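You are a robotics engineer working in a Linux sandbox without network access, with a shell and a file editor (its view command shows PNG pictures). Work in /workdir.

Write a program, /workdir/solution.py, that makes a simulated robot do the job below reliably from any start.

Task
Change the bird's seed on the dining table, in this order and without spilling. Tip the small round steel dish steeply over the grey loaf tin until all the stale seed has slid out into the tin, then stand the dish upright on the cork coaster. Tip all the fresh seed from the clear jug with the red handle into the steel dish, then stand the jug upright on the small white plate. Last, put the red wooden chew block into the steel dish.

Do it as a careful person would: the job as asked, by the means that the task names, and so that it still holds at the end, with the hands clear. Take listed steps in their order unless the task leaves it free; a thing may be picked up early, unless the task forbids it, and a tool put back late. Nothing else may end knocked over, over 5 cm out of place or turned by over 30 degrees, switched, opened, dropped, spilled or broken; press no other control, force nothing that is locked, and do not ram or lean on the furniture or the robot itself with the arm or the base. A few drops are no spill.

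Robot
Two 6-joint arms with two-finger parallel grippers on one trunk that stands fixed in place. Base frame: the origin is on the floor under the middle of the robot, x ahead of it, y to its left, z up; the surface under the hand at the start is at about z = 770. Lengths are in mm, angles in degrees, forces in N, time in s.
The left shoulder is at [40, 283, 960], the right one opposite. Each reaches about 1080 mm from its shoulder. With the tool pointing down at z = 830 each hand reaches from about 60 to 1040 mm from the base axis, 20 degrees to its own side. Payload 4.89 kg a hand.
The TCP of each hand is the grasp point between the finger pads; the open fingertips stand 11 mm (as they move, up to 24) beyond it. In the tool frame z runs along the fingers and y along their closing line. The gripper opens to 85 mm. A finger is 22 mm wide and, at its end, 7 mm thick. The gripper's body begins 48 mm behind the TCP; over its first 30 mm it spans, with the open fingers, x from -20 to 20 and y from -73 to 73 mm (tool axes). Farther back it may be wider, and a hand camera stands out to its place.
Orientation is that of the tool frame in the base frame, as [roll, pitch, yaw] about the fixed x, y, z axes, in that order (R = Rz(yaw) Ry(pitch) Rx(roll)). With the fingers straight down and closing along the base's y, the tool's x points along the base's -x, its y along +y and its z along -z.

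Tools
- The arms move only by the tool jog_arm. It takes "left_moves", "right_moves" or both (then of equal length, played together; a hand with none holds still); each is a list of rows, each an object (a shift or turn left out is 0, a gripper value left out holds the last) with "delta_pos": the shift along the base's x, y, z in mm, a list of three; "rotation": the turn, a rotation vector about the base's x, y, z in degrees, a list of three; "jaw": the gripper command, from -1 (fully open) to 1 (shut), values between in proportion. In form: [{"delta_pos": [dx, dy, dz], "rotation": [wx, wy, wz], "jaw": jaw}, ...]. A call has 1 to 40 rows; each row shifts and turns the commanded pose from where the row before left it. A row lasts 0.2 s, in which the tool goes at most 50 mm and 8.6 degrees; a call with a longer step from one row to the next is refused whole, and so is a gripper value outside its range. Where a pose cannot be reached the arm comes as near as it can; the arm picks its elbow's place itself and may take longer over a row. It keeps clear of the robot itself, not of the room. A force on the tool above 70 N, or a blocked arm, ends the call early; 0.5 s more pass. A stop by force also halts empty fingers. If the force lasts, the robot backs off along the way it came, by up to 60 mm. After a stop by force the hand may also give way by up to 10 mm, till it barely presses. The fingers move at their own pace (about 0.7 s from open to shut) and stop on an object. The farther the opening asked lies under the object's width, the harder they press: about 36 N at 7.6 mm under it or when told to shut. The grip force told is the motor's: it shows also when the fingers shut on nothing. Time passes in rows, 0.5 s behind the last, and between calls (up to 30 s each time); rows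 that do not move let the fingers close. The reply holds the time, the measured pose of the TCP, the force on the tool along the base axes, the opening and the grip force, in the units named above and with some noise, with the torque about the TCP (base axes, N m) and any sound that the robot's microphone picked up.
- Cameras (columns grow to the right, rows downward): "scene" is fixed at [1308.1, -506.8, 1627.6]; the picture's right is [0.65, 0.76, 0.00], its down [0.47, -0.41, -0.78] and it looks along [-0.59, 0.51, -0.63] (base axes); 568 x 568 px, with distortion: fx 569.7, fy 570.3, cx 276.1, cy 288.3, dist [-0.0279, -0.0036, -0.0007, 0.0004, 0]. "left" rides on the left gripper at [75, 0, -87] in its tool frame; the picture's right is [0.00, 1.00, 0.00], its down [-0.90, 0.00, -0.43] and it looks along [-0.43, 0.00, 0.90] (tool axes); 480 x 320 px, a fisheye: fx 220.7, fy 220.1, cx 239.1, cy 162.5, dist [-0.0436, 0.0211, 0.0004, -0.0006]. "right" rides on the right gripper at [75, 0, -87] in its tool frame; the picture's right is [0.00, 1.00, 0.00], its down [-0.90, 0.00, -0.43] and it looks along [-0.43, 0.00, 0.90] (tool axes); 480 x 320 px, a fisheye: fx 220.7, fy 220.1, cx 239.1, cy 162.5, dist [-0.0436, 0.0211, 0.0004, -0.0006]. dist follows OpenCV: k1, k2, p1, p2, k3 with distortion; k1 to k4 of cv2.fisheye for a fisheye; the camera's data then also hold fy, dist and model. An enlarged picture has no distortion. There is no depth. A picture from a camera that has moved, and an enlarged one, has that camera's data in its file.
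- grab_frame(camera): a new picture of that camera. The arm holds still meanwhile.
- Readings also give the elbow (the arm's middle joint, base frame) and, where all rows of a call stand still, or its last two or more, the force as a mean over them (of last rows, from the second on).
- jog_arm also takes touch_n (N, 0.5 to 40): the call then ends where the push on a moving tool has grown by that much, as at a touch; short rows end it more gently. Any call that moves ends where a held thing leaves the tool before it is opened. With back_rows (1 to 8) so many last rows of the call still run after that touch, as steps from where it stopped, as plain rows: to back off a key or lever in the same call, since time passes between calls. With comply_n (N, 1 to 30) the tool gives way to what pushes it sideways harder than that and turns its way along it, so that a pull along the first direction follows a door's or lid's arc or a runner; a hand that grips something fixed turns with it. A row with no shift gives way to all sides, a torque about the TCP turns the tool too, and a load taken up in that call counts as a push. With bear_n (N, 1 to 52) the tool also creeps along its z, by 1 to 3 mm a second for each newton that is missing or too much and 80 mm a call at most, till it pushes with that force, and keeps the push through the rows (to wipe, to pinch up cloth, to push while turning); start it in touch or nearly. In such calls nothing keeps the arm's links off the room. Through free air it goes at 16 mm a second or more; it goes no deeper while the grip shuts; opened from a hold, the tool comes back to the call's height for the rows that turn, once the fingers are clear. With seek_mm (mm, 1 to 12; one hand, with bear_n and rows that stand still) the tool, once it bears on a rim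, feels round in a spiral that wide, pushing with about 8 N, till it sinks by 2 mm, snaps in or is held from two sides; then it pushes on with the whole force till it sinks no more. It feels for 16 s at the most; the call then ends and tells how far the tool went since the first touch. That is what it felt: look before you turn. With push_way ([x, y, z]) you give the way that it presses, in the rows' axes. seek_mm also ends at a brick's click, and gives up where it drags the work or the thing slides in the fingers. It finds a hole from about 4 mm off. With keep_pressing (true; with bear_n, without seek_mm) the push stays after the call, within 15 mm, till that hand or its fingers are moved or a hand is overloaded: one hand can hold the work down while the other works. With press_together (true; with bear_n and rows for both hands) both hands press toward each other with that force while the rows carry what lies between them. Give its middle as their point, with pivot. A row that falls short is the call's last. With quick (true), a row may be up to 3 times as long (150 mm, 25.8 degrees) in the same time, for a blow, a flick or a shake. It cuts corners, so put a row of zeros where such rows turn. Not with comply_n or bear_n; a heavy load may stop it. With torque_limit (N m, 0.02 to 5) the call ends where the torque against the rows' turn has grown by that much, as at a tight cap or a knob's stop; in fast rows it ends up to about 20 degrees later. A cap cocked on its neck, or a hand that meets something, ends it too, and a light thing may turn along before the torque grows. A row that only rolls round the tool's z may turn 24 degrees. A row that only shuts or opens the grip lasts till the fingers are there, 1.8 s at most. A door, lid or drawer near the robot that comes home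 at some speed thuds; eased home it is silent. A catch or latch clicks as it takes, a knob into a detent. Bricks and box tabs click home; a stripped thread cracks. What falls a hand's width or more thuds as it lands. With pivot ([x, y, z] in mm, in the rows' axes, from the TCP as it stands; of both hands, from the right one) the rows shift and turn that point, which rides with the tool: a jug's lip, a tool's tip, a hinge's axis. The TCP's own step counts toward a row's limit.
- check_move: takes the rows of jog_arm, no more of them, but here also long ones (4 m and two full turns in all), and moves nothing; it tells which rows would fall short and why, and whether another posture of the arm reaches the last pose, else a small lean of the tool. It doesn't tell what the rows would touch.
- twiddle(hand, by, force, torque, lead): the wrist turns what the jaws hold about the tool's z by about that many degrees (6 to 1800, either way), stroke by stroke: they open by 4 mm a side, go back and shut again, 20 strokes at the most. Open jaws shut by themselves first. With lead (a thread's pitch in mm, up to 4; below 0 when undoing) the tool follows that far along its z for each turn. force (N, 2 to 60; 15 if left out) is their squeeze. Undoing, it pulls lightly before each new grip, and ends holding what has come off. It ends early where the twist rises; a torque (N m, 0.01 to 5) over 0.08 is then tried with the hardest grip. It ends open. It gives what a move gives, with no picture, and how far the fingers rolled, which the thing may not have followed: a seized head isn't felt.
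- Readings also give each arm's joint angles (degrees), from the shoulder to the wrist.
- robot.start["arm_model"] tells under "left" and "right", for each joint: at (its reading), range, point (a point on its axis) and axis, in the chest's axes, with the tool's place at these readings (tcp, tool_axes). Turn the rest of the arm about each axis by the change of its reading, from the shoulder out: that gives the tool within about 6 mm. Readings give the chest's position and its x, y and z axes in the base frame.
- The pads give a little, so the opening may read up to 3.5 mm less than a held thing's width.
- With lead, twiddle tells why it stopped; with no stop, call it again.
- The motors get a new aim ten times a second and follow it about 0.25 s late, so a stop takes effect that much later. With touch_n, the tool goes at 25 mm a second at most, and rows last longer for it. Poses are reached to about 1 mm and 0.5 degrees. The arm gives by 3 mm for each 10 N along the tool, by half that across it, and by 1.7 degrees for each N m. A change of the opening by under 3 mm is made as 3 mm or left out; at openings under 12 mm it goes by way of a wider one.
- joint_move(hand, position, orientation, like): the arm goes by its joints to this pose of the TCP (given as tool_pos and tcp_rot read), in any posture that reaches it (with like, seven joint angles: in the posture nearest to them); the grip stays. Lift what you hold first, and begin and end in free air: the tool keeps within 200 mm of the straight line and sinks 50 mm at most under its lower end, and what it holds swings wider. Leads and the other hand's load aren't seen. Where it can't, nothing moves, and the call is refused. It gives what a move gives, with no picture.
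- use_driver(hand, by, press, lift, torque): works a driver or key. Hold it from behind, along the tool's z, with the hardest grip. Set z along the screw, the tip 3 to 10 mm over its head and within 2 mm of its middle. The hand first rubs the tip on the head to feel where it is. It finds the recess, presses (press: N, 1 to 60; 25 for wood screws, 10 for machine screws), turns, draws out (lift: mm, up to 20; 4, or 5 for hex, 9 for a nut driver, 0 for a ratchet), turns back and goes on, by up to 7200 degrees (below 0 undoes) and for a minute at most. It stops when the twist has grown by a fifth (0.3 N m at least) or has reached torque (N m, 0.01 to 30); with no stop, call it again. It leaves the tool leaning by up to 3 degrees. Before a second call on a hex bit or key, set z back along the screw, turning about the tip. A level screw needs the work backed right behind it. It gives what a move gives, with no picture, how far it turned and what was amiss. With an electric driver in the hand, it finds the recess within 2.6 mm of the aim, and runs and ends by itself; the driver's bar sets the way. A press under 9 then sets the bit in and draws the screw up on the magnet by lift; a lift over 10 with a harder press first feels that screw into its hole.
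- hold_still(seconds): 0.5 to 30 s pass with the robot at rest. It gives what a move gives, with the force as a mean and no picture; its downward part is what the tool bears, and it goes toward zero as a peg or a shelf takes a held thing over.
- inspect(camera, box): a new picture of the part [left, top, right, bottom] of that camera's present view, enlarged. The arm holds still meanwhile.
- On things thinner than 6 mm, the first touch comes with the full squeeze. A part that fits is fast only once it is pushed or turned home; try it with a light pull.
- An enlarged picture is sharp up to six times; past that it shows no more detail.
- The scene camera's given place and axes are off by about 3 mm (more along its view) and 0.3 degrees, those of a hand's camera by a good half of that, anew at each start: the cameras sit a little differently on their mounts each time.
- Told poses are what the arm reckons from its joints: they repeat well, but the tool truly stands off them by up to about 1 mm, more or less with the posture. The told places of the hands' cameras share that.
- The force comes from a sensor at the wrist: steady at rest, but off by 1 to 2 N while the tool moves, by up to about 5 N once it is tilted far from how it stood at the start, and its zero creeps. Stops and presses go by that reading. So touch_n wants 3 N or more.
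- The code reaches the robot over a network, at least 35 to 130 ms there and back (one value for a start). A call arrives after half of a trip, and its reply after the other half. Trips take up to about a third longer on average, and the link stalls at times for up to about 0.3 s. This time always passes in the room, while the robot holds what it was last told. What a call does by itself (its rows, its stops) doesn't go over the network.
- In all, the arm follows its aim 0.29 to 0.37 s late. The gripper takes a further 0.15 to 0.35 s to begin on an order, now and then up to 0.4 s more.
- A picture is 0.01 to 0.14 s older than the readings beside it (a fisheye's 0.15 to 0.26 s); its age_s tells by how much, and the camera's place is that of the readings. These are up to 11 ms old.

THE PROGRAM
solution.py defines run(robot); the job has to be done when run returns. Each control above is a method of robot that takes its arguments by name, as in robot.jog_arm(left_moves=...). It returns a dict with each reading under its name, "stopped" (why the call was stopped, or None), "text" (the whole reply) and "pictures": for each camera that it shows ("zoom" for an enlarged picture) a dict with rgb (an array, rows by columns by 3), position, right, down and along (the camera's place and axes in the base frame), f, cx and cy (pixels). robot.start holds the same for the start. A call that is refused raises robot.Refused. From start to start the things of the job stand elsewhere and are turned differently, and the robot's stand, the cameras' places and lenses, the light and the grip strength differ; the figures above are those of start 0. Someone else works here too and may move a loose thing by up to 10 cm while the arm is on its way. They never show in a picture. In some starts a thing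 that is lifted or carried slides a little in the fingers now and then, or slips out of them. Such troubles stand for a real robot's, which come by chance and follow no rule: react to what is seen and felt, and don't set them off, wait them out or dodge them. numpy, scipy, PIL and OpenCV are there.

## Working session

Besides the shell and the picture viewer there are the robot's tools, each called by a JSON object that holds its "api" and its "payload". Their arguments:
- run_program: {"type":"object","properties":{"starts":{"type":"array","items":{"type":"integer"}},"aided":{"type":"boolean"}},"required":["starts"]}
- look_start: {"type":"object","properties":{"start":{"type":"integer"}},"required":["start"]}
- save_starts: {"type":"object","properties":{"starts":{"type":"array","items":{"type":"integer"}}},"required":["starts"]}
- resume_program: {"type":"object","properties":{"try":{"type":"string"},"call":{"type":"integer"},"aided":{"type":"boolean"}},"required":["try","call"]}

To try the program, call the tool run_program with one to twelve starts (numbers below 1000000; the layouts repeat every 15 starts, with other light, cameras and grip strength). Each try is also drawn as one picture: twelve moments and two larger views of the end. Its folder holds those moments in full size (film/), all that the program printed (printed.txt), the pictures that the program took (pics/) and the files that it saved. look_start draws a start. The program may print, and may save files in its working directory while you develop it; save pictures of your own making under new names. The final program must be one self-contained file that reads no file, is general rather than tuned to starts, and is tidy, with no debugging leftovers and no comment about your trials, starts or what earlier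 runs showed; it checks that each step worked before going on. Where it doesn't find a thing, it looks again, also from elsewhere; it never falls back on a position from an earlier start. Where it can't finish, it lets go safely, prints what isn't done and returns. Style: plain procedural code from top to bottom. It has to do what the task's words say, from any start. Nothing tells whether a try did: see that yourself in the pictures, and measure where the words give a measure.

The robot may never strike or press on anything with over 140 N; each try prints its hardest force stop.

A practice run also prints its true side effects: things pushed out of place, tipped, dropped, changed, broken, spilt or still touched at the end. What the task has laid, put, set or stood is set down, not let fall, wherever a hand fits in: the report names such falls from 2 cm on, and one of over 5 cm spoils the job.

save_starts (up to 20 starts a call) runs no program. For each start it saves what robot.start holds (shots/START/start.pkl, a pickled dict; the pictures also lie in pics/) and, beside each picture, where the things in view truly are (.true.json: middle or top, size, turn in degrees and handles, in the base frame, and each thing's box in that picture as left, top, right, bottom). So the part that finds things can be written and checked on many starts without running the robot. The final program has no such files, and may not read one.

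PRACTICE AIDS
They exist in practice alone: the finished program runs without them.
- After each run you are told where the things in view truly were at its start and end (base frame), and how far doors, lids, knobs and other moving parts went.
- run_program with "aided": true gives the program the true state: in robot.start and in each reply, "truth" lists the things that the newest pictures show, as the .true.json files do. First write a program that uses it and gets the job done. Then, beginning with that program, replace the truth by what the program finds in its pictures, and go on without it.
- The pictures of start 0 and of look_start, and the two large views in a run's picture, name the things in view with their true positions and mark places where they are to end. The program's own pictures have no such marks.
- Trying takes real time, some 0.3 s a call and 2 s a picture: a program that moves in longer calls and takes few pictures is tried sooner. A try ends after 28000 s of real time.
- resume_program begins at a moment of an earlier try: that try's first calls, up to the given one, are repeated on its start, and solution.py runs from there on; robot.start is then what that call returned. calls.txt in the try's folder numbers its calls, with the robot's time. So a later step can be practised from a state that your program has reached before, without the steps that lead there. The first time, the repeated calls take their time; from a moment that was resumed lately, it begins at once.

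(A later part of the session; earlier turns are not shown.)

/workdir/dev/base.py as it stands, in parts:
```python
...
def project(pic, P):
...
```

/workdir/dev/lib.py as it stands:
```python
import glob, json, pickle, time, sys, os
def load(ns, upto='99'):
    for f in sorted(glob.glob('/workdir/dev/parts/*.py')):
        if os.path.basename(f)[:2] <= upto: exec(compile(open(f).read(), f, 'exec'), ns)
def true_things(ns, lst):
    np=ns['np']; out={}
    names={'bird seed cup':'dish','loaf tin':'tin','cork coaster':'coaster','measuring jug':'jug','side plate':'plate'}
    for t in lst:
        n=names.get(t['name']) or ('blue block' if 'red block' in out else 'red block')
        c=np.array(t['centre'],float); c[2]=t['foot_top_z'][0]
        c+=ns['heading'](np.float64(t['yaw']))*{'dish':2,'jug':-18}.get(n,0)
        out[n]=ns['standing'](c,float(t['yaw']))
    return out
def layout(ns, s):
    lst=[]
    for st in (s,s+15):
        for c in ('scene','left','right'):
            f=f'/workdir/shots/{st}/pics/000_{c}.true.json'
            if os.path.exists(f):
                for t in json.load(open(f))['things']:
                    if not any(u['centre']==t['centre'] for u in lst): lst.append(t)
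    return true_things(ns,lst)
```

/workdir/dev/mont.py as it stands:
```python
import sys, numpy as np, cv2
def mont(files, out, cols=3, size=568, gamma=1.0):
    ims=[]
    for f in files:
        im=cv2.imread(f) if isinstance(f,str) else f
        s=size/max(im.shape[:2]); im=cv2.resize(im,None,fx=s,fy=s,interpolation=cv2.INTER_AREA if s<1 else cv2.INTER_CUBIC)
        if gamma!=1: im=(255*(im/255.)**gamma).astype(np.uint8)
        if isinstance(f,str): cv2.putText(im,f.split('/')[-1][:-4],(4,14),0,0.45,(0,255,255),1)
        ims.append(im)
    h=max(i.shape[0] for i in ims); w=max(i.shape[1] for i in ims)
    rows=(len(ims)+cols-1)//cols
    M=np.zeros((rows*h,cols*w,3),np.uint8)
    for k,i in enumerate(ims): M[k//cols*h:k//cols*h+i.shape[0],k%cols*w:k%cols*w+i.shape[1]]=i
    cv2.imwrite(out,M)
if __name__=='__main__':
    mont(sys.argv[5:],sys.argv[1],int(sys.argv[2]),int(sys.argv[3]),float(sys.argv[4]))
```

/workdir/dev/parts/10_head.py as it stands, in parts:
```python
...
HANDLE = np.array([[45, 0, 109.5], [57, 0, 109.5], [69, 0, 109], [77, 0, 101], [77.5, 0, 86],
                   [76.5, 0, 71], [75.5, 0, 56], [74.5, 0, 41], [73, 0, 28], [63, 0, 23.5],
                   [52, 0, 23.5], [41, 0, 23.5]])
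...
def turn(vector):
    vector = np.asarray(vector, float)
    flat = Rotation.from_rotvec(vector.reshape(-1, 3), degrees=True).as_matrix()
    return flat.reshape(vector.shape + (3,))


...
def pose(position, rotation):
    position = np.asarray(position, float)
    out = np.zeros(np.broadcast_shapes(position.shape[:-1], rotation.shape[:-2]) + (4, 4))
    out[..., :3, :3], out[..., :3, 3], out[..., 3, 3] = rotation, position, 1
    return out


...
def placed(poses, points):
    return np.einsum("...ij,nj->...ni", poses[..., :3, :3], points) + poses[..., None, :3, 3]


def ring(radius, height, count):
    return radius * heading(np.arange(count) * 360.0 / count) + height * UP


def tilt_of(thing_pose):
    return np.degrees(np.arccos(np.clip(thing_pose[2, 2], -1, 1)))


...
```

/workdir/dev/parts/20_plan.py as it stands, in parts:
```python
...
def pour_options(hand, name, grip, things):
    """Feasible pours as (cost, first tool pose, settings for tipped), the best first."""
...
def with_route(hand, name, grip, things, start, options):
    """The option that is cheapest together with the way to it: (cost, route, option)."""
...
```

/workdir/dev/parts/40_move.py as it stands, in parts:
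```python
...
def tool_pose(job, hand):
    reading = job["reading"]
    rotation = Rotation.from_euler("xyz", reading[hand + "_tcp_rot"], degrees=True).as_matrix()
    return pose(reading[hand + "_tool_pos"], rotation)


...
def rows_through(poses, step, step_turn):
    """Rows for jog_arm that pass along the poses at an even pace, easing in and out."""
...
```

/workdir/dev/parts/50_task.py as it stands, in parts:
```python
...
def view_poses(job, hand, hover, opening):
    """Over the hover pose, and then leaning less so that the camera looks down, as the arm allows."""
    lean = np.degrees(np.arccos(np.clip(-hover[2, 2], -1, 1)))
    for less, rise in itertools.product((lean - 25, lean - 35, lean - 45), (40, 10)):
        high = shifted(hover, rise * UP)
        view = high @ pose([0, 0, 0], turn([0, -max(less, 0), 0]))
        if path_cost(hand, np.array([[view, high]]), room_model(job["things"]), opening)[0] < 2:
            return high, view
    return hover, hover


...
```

View /workdir/runs/010_start44/film.png

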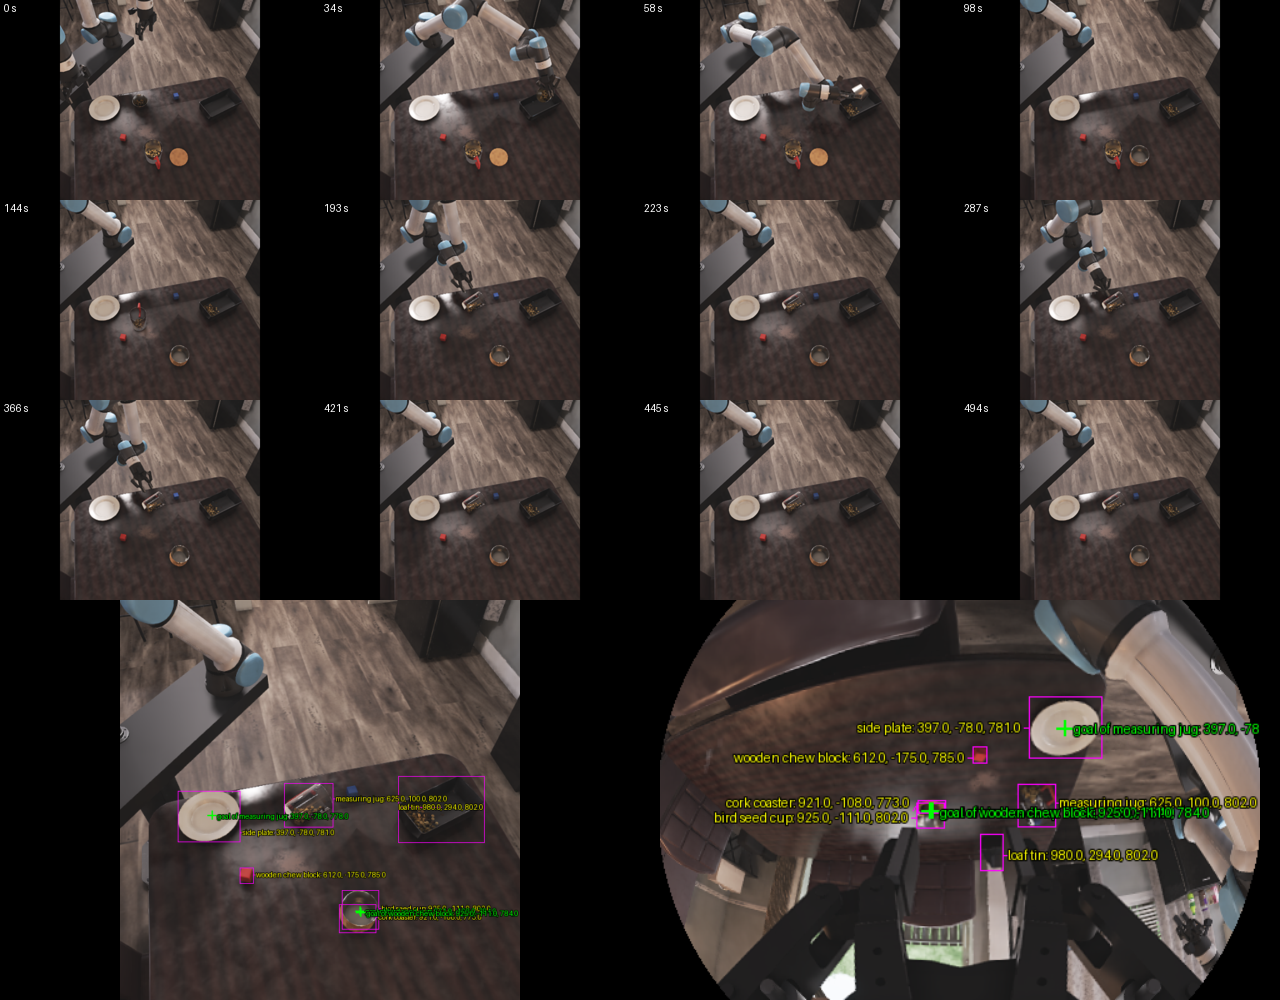

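```bash
cd /workdir && ls runs/010_start44 && sed -n '1,400p' runs/010_start44/calls.txt | cut -c1-170 | sed -n '108,135p'
```

```text
calls.txt
film
film.png
log.pkl
pics
printed.txt
solution.py
108 166.6 s hold_still
109 168.1 s jog_arm
110 172.3 s jog_arm
111 173.4 s hold_still
112 173.6 s grab_frame
113 173.7 s grab_frame
114 173.8 s grab_frame
115 177.9 s jog_arm
116 179.1 s jog_arm
117 180.2 s hold_still
118 180.3 s inspect
119 180.4 s grab_frame
120 180.6 s inspect
121 182.7 s jog_arm
122 185.3 s jog_arm
123 186.9 s jog_arm
124 188.0 s hold_still
125 189.2 s hold_still
126 190.7 s jog_arm
127 192.7 s jog_arm
128 197.1 s jog_arm
129 198.2 s hold_still
130 198.3 s grab_frame
131 198.4 s grab_frame
132 198.5 s grab_frame
133 202.7 s jog_arm
134 203.8 s jog_arm
135 205.0 s hold_still
```

```bash
cd /workdir && cat > dev/t9.py <<'E'
import sys; sys.path.insert(0,'dev')
from lib import *
load(globals(),'99')
np.set_printoptions(precision=1,suppress=True,linewidth=200)
L=pickle.load(open('runs/010_start44/log.pkl','rb'))
for i,e in enumerate(L[:32]): print(i,e['tag'],e['name'],e['reading']['time_s'],list(e['pics']))
e=[e for e in L if e['tag']=='held' and abs(e['reading']['time_s']-163)<1][0]
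hand,name,G=e['held']; T=tool_pose(e,hand)
c,route,opt=with_route(hand,name,G,e['things'],T,pour_options(hand,name,G,e['things']))
rows=rows_through(np.concatenate([T[None],route]),25,5)
for k,r in enumerate(rows[:12]):
    T=pose(T[:3,3]+r['delta_pos'],turn(r['rotation'])@T[:3,:3]); V=T@np.linalg.inv(G); print(k+1,V[:3,3],round(tilt_of(V)))
e=[e for e in L if e['tag']=='survey' and abs(e['reading']['time_s']-173.4)<1][0]; print([t for t in e['truth'] if 'jug' in t['name']])
E
python3 dev/t9.py; sed -n '100,110p' runs/010_start44/calls.txt; python3 dev/mont.py pics/m.png 3 560 0.7 runs/010_start44/pics/11[2-4]_*.png runs/010_start44/pics/11[89]_*.png runs/010_start44/pics/120_*.png
```

```text
0 survey None 6.5 ['scene', 'left', 'right']
1 locate dish 15.7 ['scene', 'right']
2 held dish 23.6 ['left']
3 held dish 26.6 ['left']
4 locate tin 35.5 ['scene', 'left', 'right']
5 held dish 37.0 ['left']
6 held dish 41.8 ['left']
7 poured dish 59.6 ['scene', 'left']
8 held dish 66.2 ['left']
9 locate coaster 73.7 ['scene', 'left', 'right']
10 held dish 75.1 ['left']
11 locate dish 87.5 ['scene', 'right']
12 seed dish 87.5 []
13 survey None 97.8 ['scene', 'left', 'right']
14 locate jug 106.0 ['scene', 'left', 'right']
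15 held jug 113.4 ['right']
16 held jug 116.4 ['right']
17 held jug 125.4 ['right']
18 locate jug 137.4 ['scene', 'left', 'right']
19 survey None 144.1 ['scene', 'left', 'right']
20 locate jug 152.1 ['scene', 'right']
21 held jug 160.2 ['left']
22 held jug 163.2 ['left']
23 survey None 173.4 ['scene', 'left', 'right']
24 locate jug 180.2 ['scene', 'left', 'right']
25 survey None 198.2 ['scene', 'left', 'right']
26 locate jug 205.0 ['scene', 'left', 'right']
27 survey None 222.9 ['scene', 'left', 'right']
28 locate jug 229.7 ['scene', 'left', 'right']
29 survey None 247.4 ['scene', 'left', 'right']
30 locate jug 254.2 ['scene', 'left', 'right']
31 survey None 272.1 ['scene', 'left', 'right']
1 [636.5 -56.6 812. ] 1
2 [636.5 -56.6 836.6] 1
3 [636.5 -56.6 861.3] 1
4 [636.5 -56.6 885.9] 1
5 [652.9 -53.5 886.5] 4
6 [672.8 -49.7 883.2] 8
7 [693.4 -45.8 880.5] 12
8 [714.6 -41.9 878.5] 17
9 [736.5 -38.1 877.1] 21
10 [758.9 -34.5 876.3] 25
11 [781.8 -31.1 876.3] 30
12 [805.3 -28.  876.8] 34
[{'name': 'measuring jug', 'centre': [625.0, 100.0, 802.0], 'size': [131.0, 88.0, 120.0], 'yaw': 155.0, 'tilt': 87, 'foot_top_z': [730.0, 875.0], 'handles': [[583.0, 127.0, 777.0]]}]
100 157.5 s jog_arm
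101 159.1 s jog_arm
102 160.2 s hold_still
103 160.3 s grab_frame
104 162.1 s jog_arm
105 163.2 s hold_still
106 163.3 s grab_frame
107 165.4 s jog_arm
108 166.6 s hold_still
109 168.1 s jog_arm
110 172.3 s jog_arm[ WARN:0@0.008] global loadsave.cpp:275 findDecoder imread_('runs/010_start44/pics/11[2-4]_*.png'): can't open/read file: check file path/integrity
Traceback (most recent call last):
  File "/workdir/dev/mont.py", line 16, in <module>
    mont(sys.argv[5:],sys.argv[1],int(sys.argv[2]),int(sys.argv[3]),float(sys.argv[4]))
    ~~~~^^^^^^^^^^^^^^^^^^^^^^^^^^^^^^^^^^^^^^^^^^^^^^^^^^^^^^^^^^^^^^^^^^^^^^^^^^^^^^^
  File "/workdir/dev/mont.py", line 6, in mont
    s=size/max(im.shape[:2]); im=cv2.resize(im,None,fx=s,fy=s,interpolation=cv2.INTER_AREA if s<1 else cv2.INTER_CUBIC)
               ^^^^^^^^
AttributeError: 'NoneType' object has no attribute 'shape'
```

View /workdir/pics/m.png

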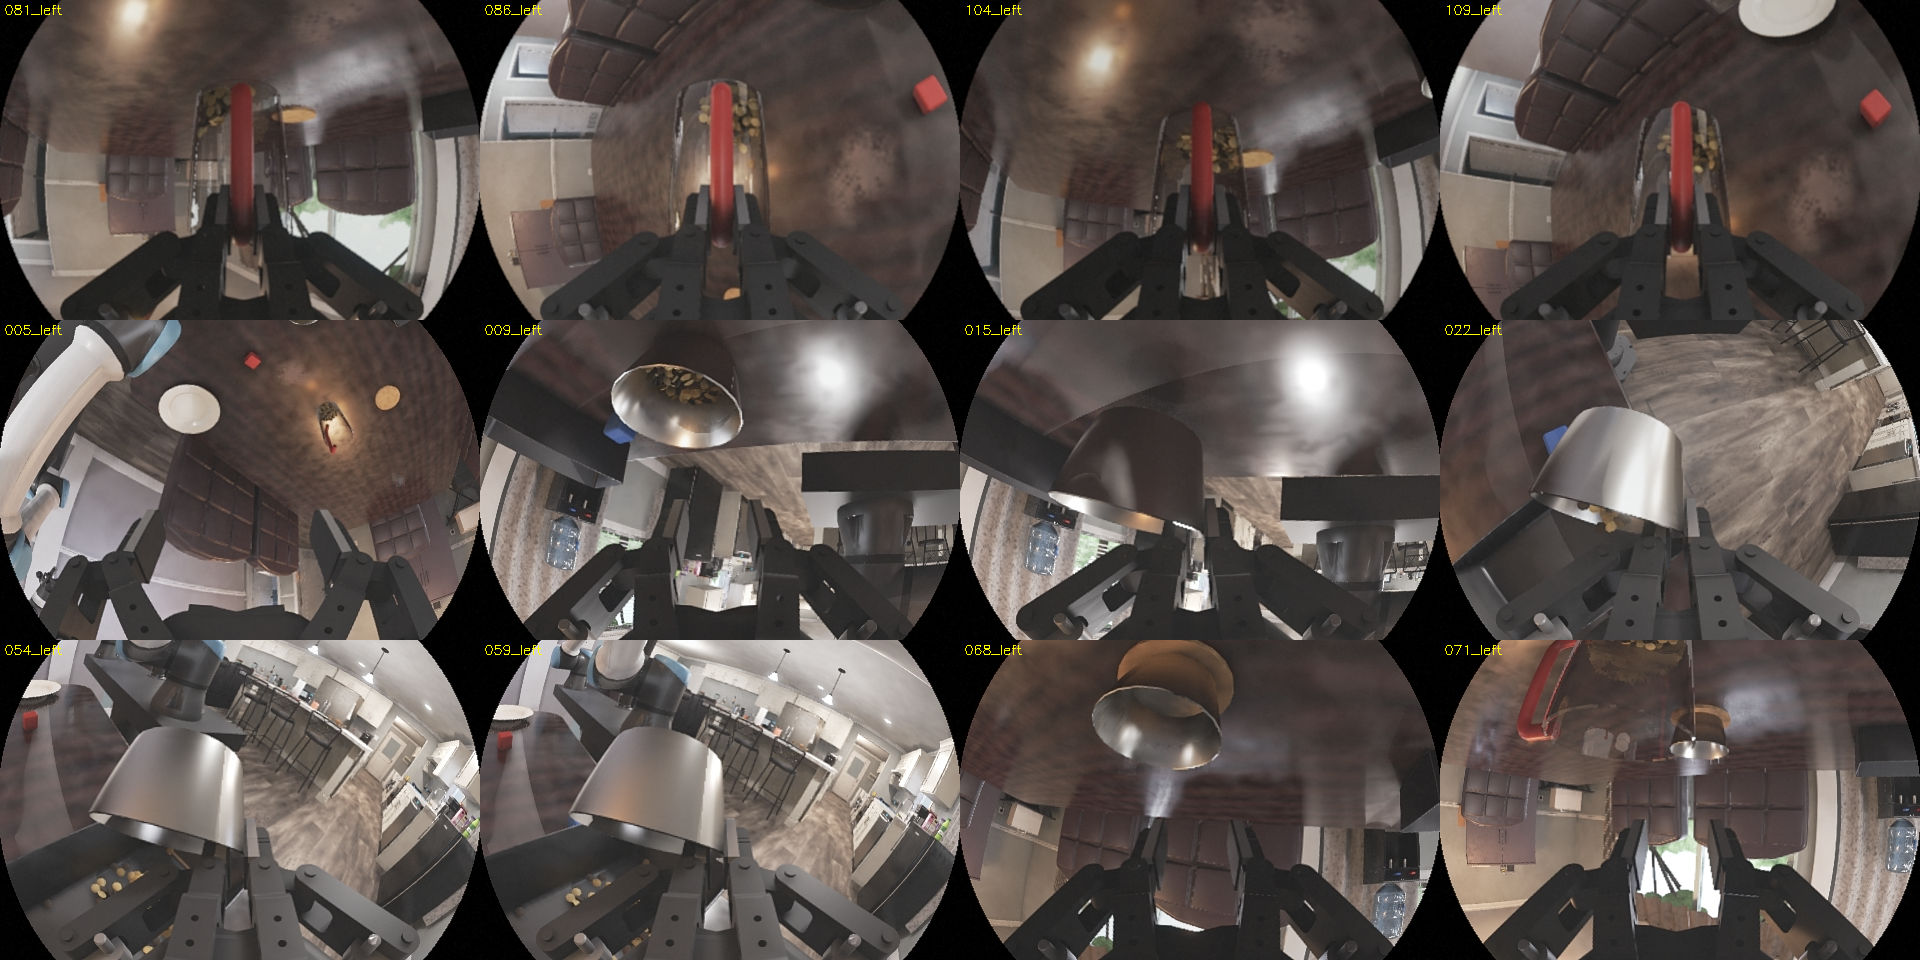

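```bash
cd /workdir && sed -i 's/turn(\[0, -max(less, 0), 0\])/turn([0, max(less, 0), 0])/' dev/parts/50_task.py && ls runs/010_start44/pics | wc -l && cat > dev/show.py <<'E'
import sys,pickle; sys.path.insert(0,'/workdir/dev')
from mont import *
def showlog(run,sel,out='/workdir/pics/m.png',cols=4,size=480,gamma=0.8):
    L=pickle.load(open(f'/workdir/runs/{run}/log.pkl','rb')); ims=[]
    for i,e in enumerate(L):
        for cam,p in e['pics'].items():
            if sel(i,e,cam):
                im=p['rgb'][:,:,::-1].copy(); cv2.putText(im,f"{i} {e['tag']} {e['name']} {cam}",(4,16),0,0.55,(0,255,255),1); ims.append(im)
    mont(ims,out,cols,size,gamma); print(len(ims))
if __name__=='__main__':
    showlog(sys.argv[1],eval('lambda i,e,cam:'+sys.argv[2]),cols=int(sys.argv[3]) if len(sys.argv)>3 else 4,size=int(sys.argv[4]) if len(sys.argv)>4 else 480)
E
python3 dev/show.py 010_start44 "i in (19,23,24,7)"
```

```text
242
11
```

View /workdir/pics/m.png

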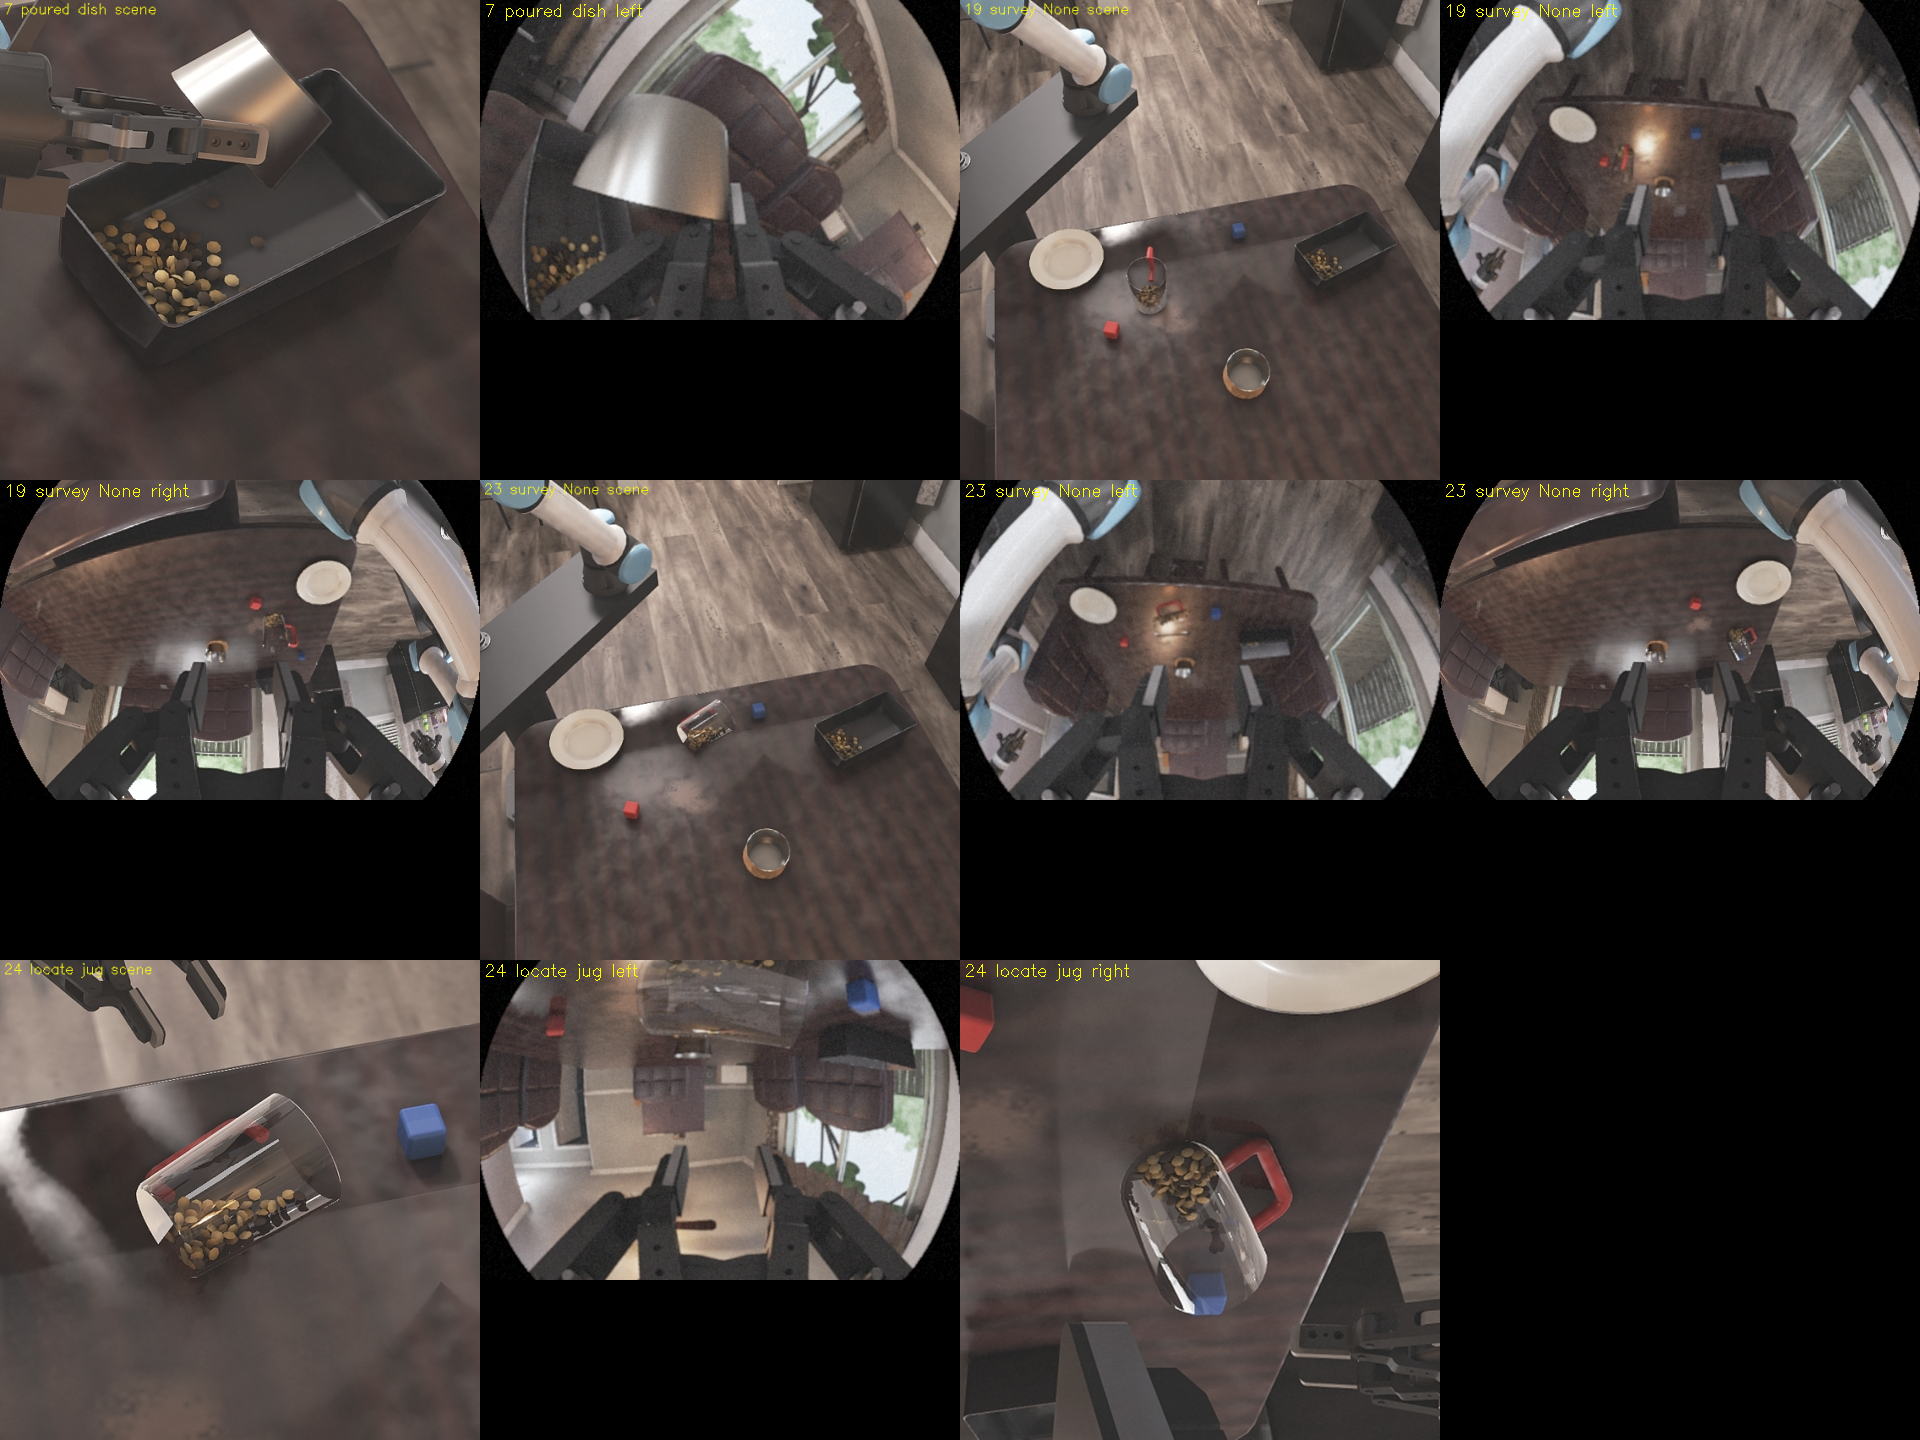

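```bash
cd /workdir && python3 dev/show.py 010_start31 "e['tag'] in ('held','poured') and i not in (3,16,17,22,23)" 5 400
```

```text
21
```

View /workdir/pics/m.png

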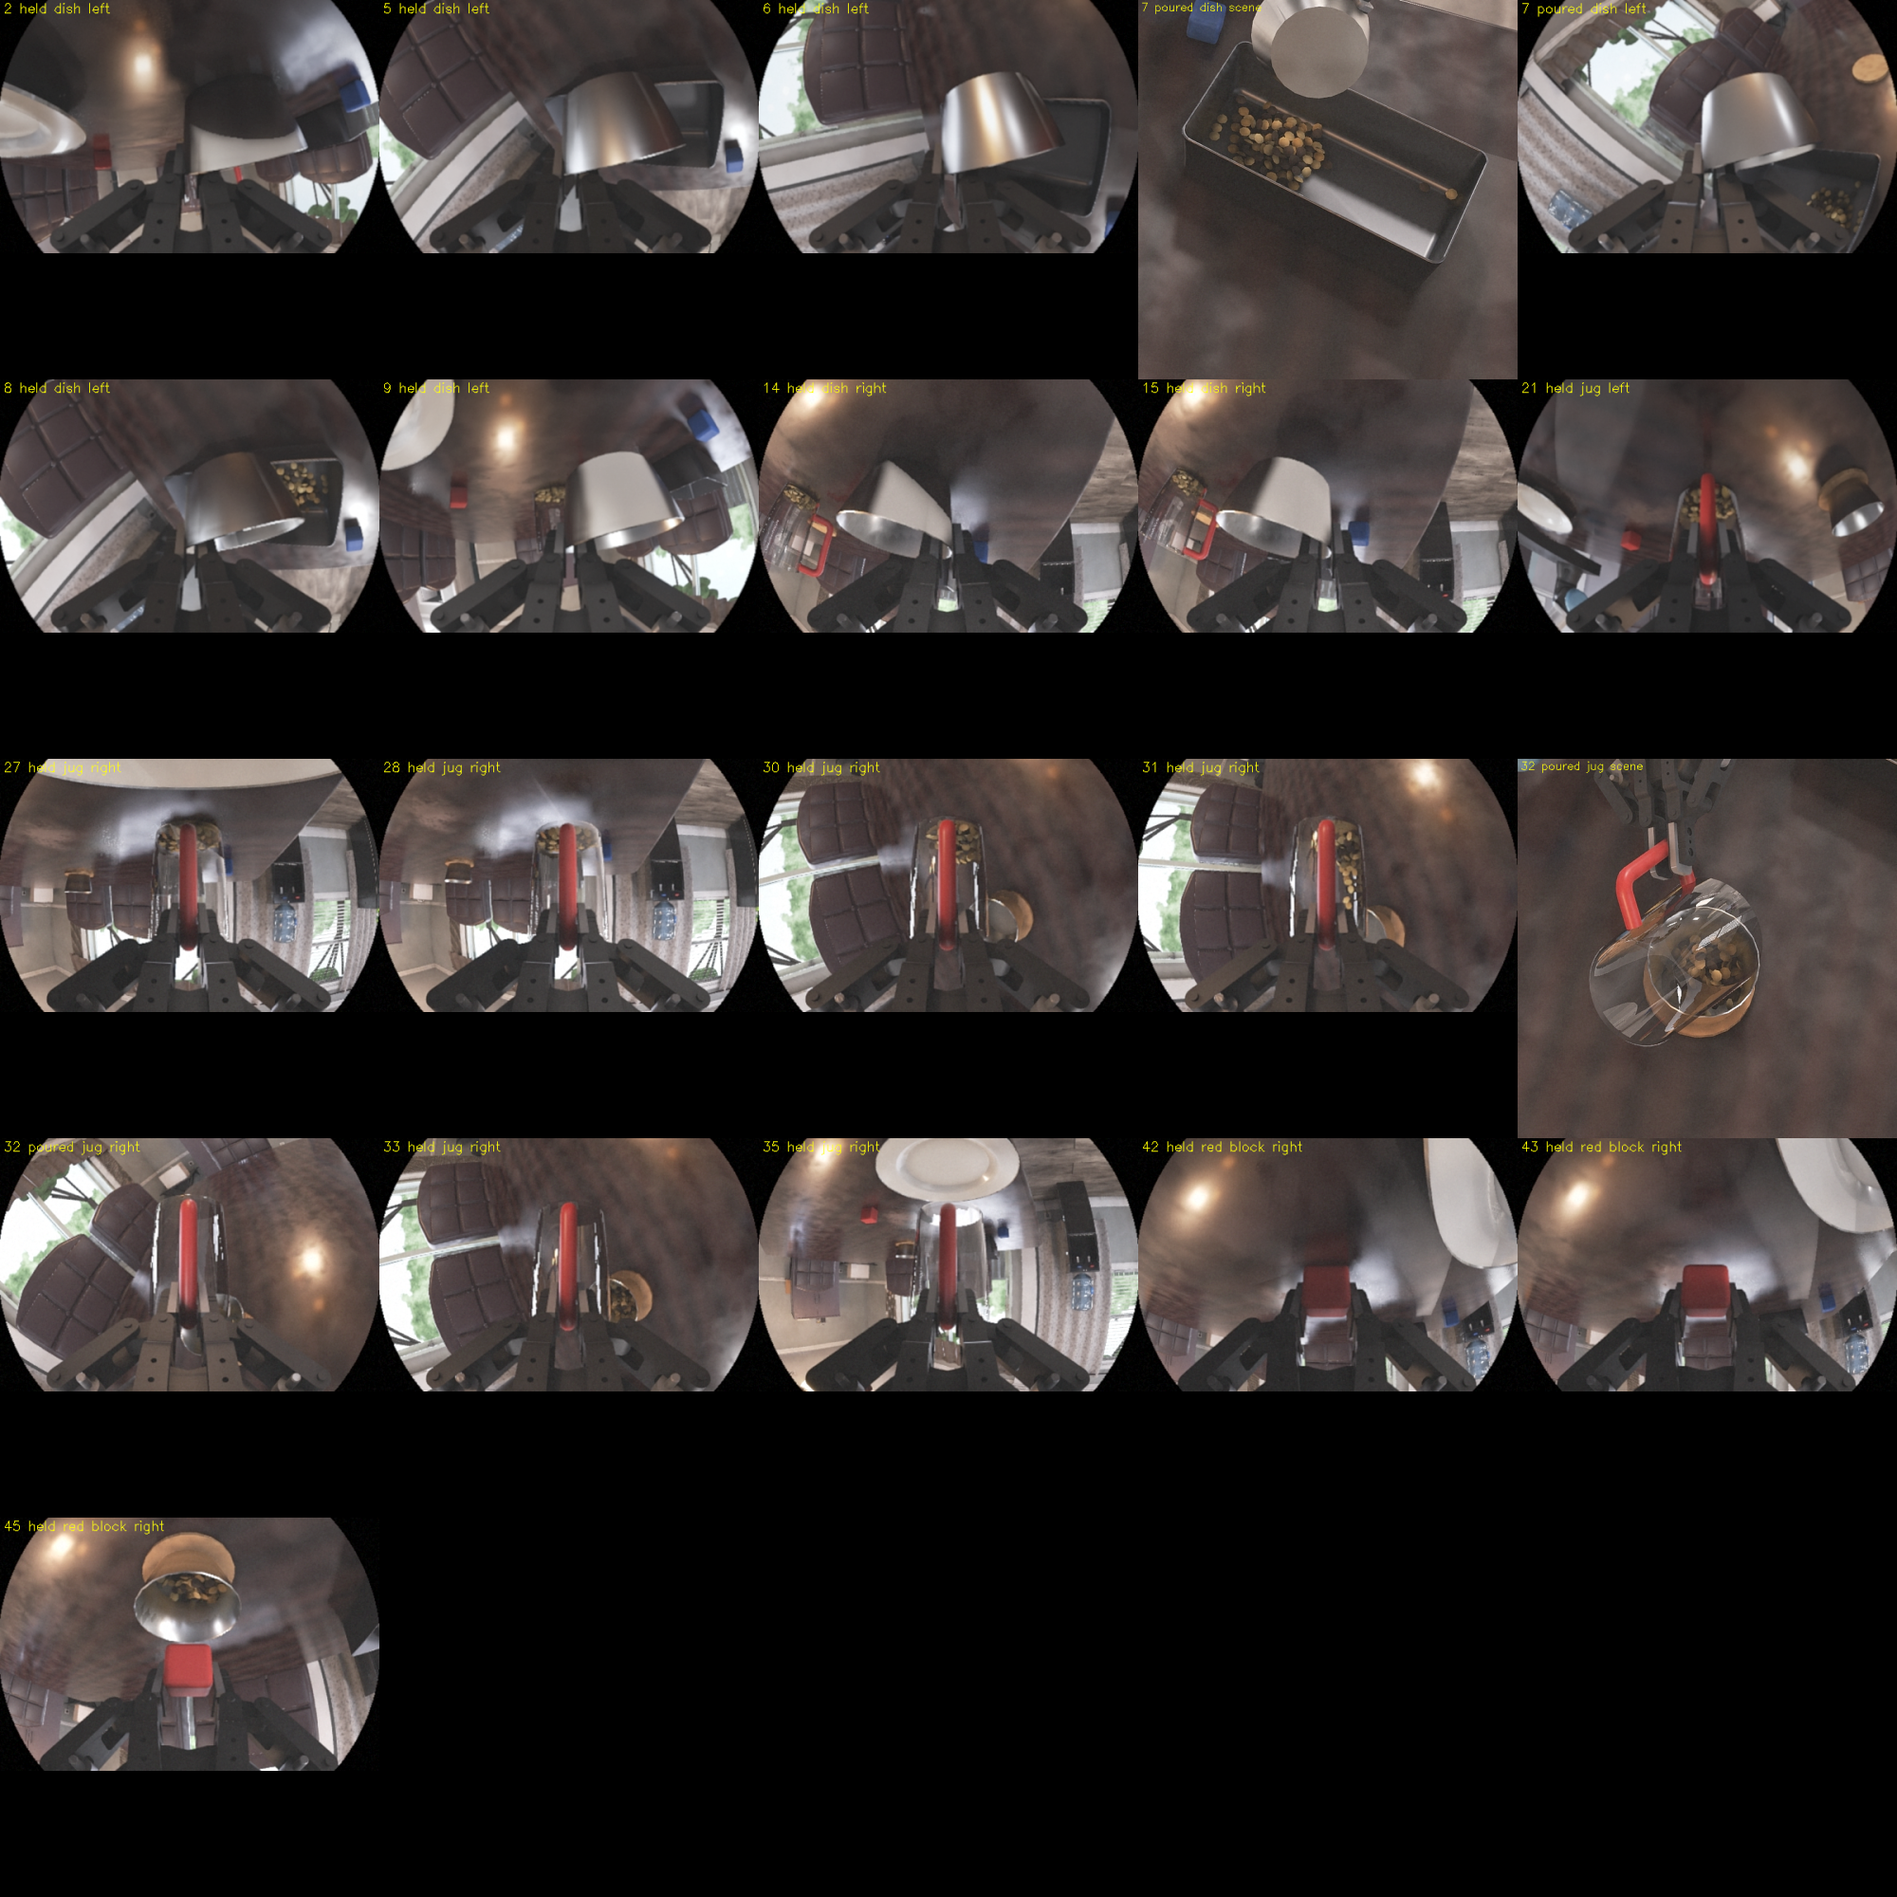

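```bash
cd /workdir && cat > dev/t10.py <<'E'
import sys; sys.path.insert(0,'dev')
from lib import *
load(globals(),'20')
from base import project
np.set_printoptions(precision=2,suppress=True,linewidth=200)
S={}
for s in range(20):
    th=layout(globals(),s%15); d=pickle.load(open(f'shots/{s}/start.pkl','rb'))
    for cam,p in d['pictures'].items():
        im=cv2.GaussianBlur(p['rgb'].astype(np.float32),(0,0),0.7); H,W=im.shape[:2]
        pts={'plate':ring(70,14,8),'coaster':ring(25,7,6),'red block':np.array([[0,0,28.],[0,0,8]]),'blue block':np.array([[0,0,28.],[0,0,8]]),'jug':HANDLE[3:7],'tin':np.array([[x,0,60.] for x in(-60,0,60)]),'dish':ring(15,25,5)}
        for n,P in pts.items():
            if n not in th: continue
            uv=project(p,placed(th[n],P)); 
            if cam!='scene' and (uv[:,1].max()>190 or uv[:,1].min()<5 or abs(uv[:,0]-240).max()>180): continue
            uv=np.round(uv).astype(int); c=im[uv[:,1].clip(0,H-1),uv[:,0].clip(0,W-1)]
            S.setdefault(n,[]).append((s,cam,np.median(c,0)))
for n,l in S.items():
    c=np.array([x[2] for x in l]); r=np.log(c[:,0]/c[:,1]); b=np.log(c[:,2]/c[:,1])
    print(n,len(l),'max',np.percentile(c.max(1),[0,5,50,95,100]),'lnR/G',np.percentile(r,[0,5,50,95,100]),'lnB/G',np.percentile(b,[0,5,50,95,100]))
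E
python3 dev/t10.py; python3 dev/mont.py pics/m.png 4 480 1.0 $(for s in 0 1 3 5 15 16 17 18; do echo shots/$s/pics/000_left.png shots/$s/pics/000_right.png; done)
```

```text
plate 48 max [164.99 174.16 197.73 227.46 233.77] lnR/G [-0.01  0.03  0.07  0.11  0.13] lnB/G [-0.14 -0.14 -0.08 -0.04 -0.03]
coaster 25 max [149.87 159.53 184.54 213.36 225.42] lnR/G [0.26 0.28 0.37 0.44 0.47] lnB/G [-0.52 -0.49 -0.46 -0.42 -0.37]
red block 55 max [104.74 114.09 163.75 204.33 205.21] lnR/G [0.92 0.95 1.09 1.16 1.2 ] lnB/G [-0.16 -0.11 -0.07 -0.04 -0.01]
blue block 30 max [ 67.39  96.01 130.71 167.97 191.34] lnR/G [-0.35 -0.34 -0.26 -0.18 -0.09] lnB/G [0.29 0.36 0.49 0.55 0.56]
jug 37 max [ 70.75  82.36 135.11 179.65 182.54] lnR/G [0.15 0.51 1.08 1.33 1.36] lnB/G [-0.2  -0.14 -0.07 -0.02 -0.  ]
tin 20 max [33.7  34.38 42.75 95.73 99.85] lnR/G [-0.05 -0.02  0.04  0.15  0.16] lnB/G [-0.06 -0.06  0.    0.04  0.04]
dish 52 max [28.54 33.84 55.06 76.47 86.39] lnR/G [0.07 0.1  0.2  0.27 0.3 ] lnB/G [-0.4  -0.34 -0.26 -0.12 -0.07]
```

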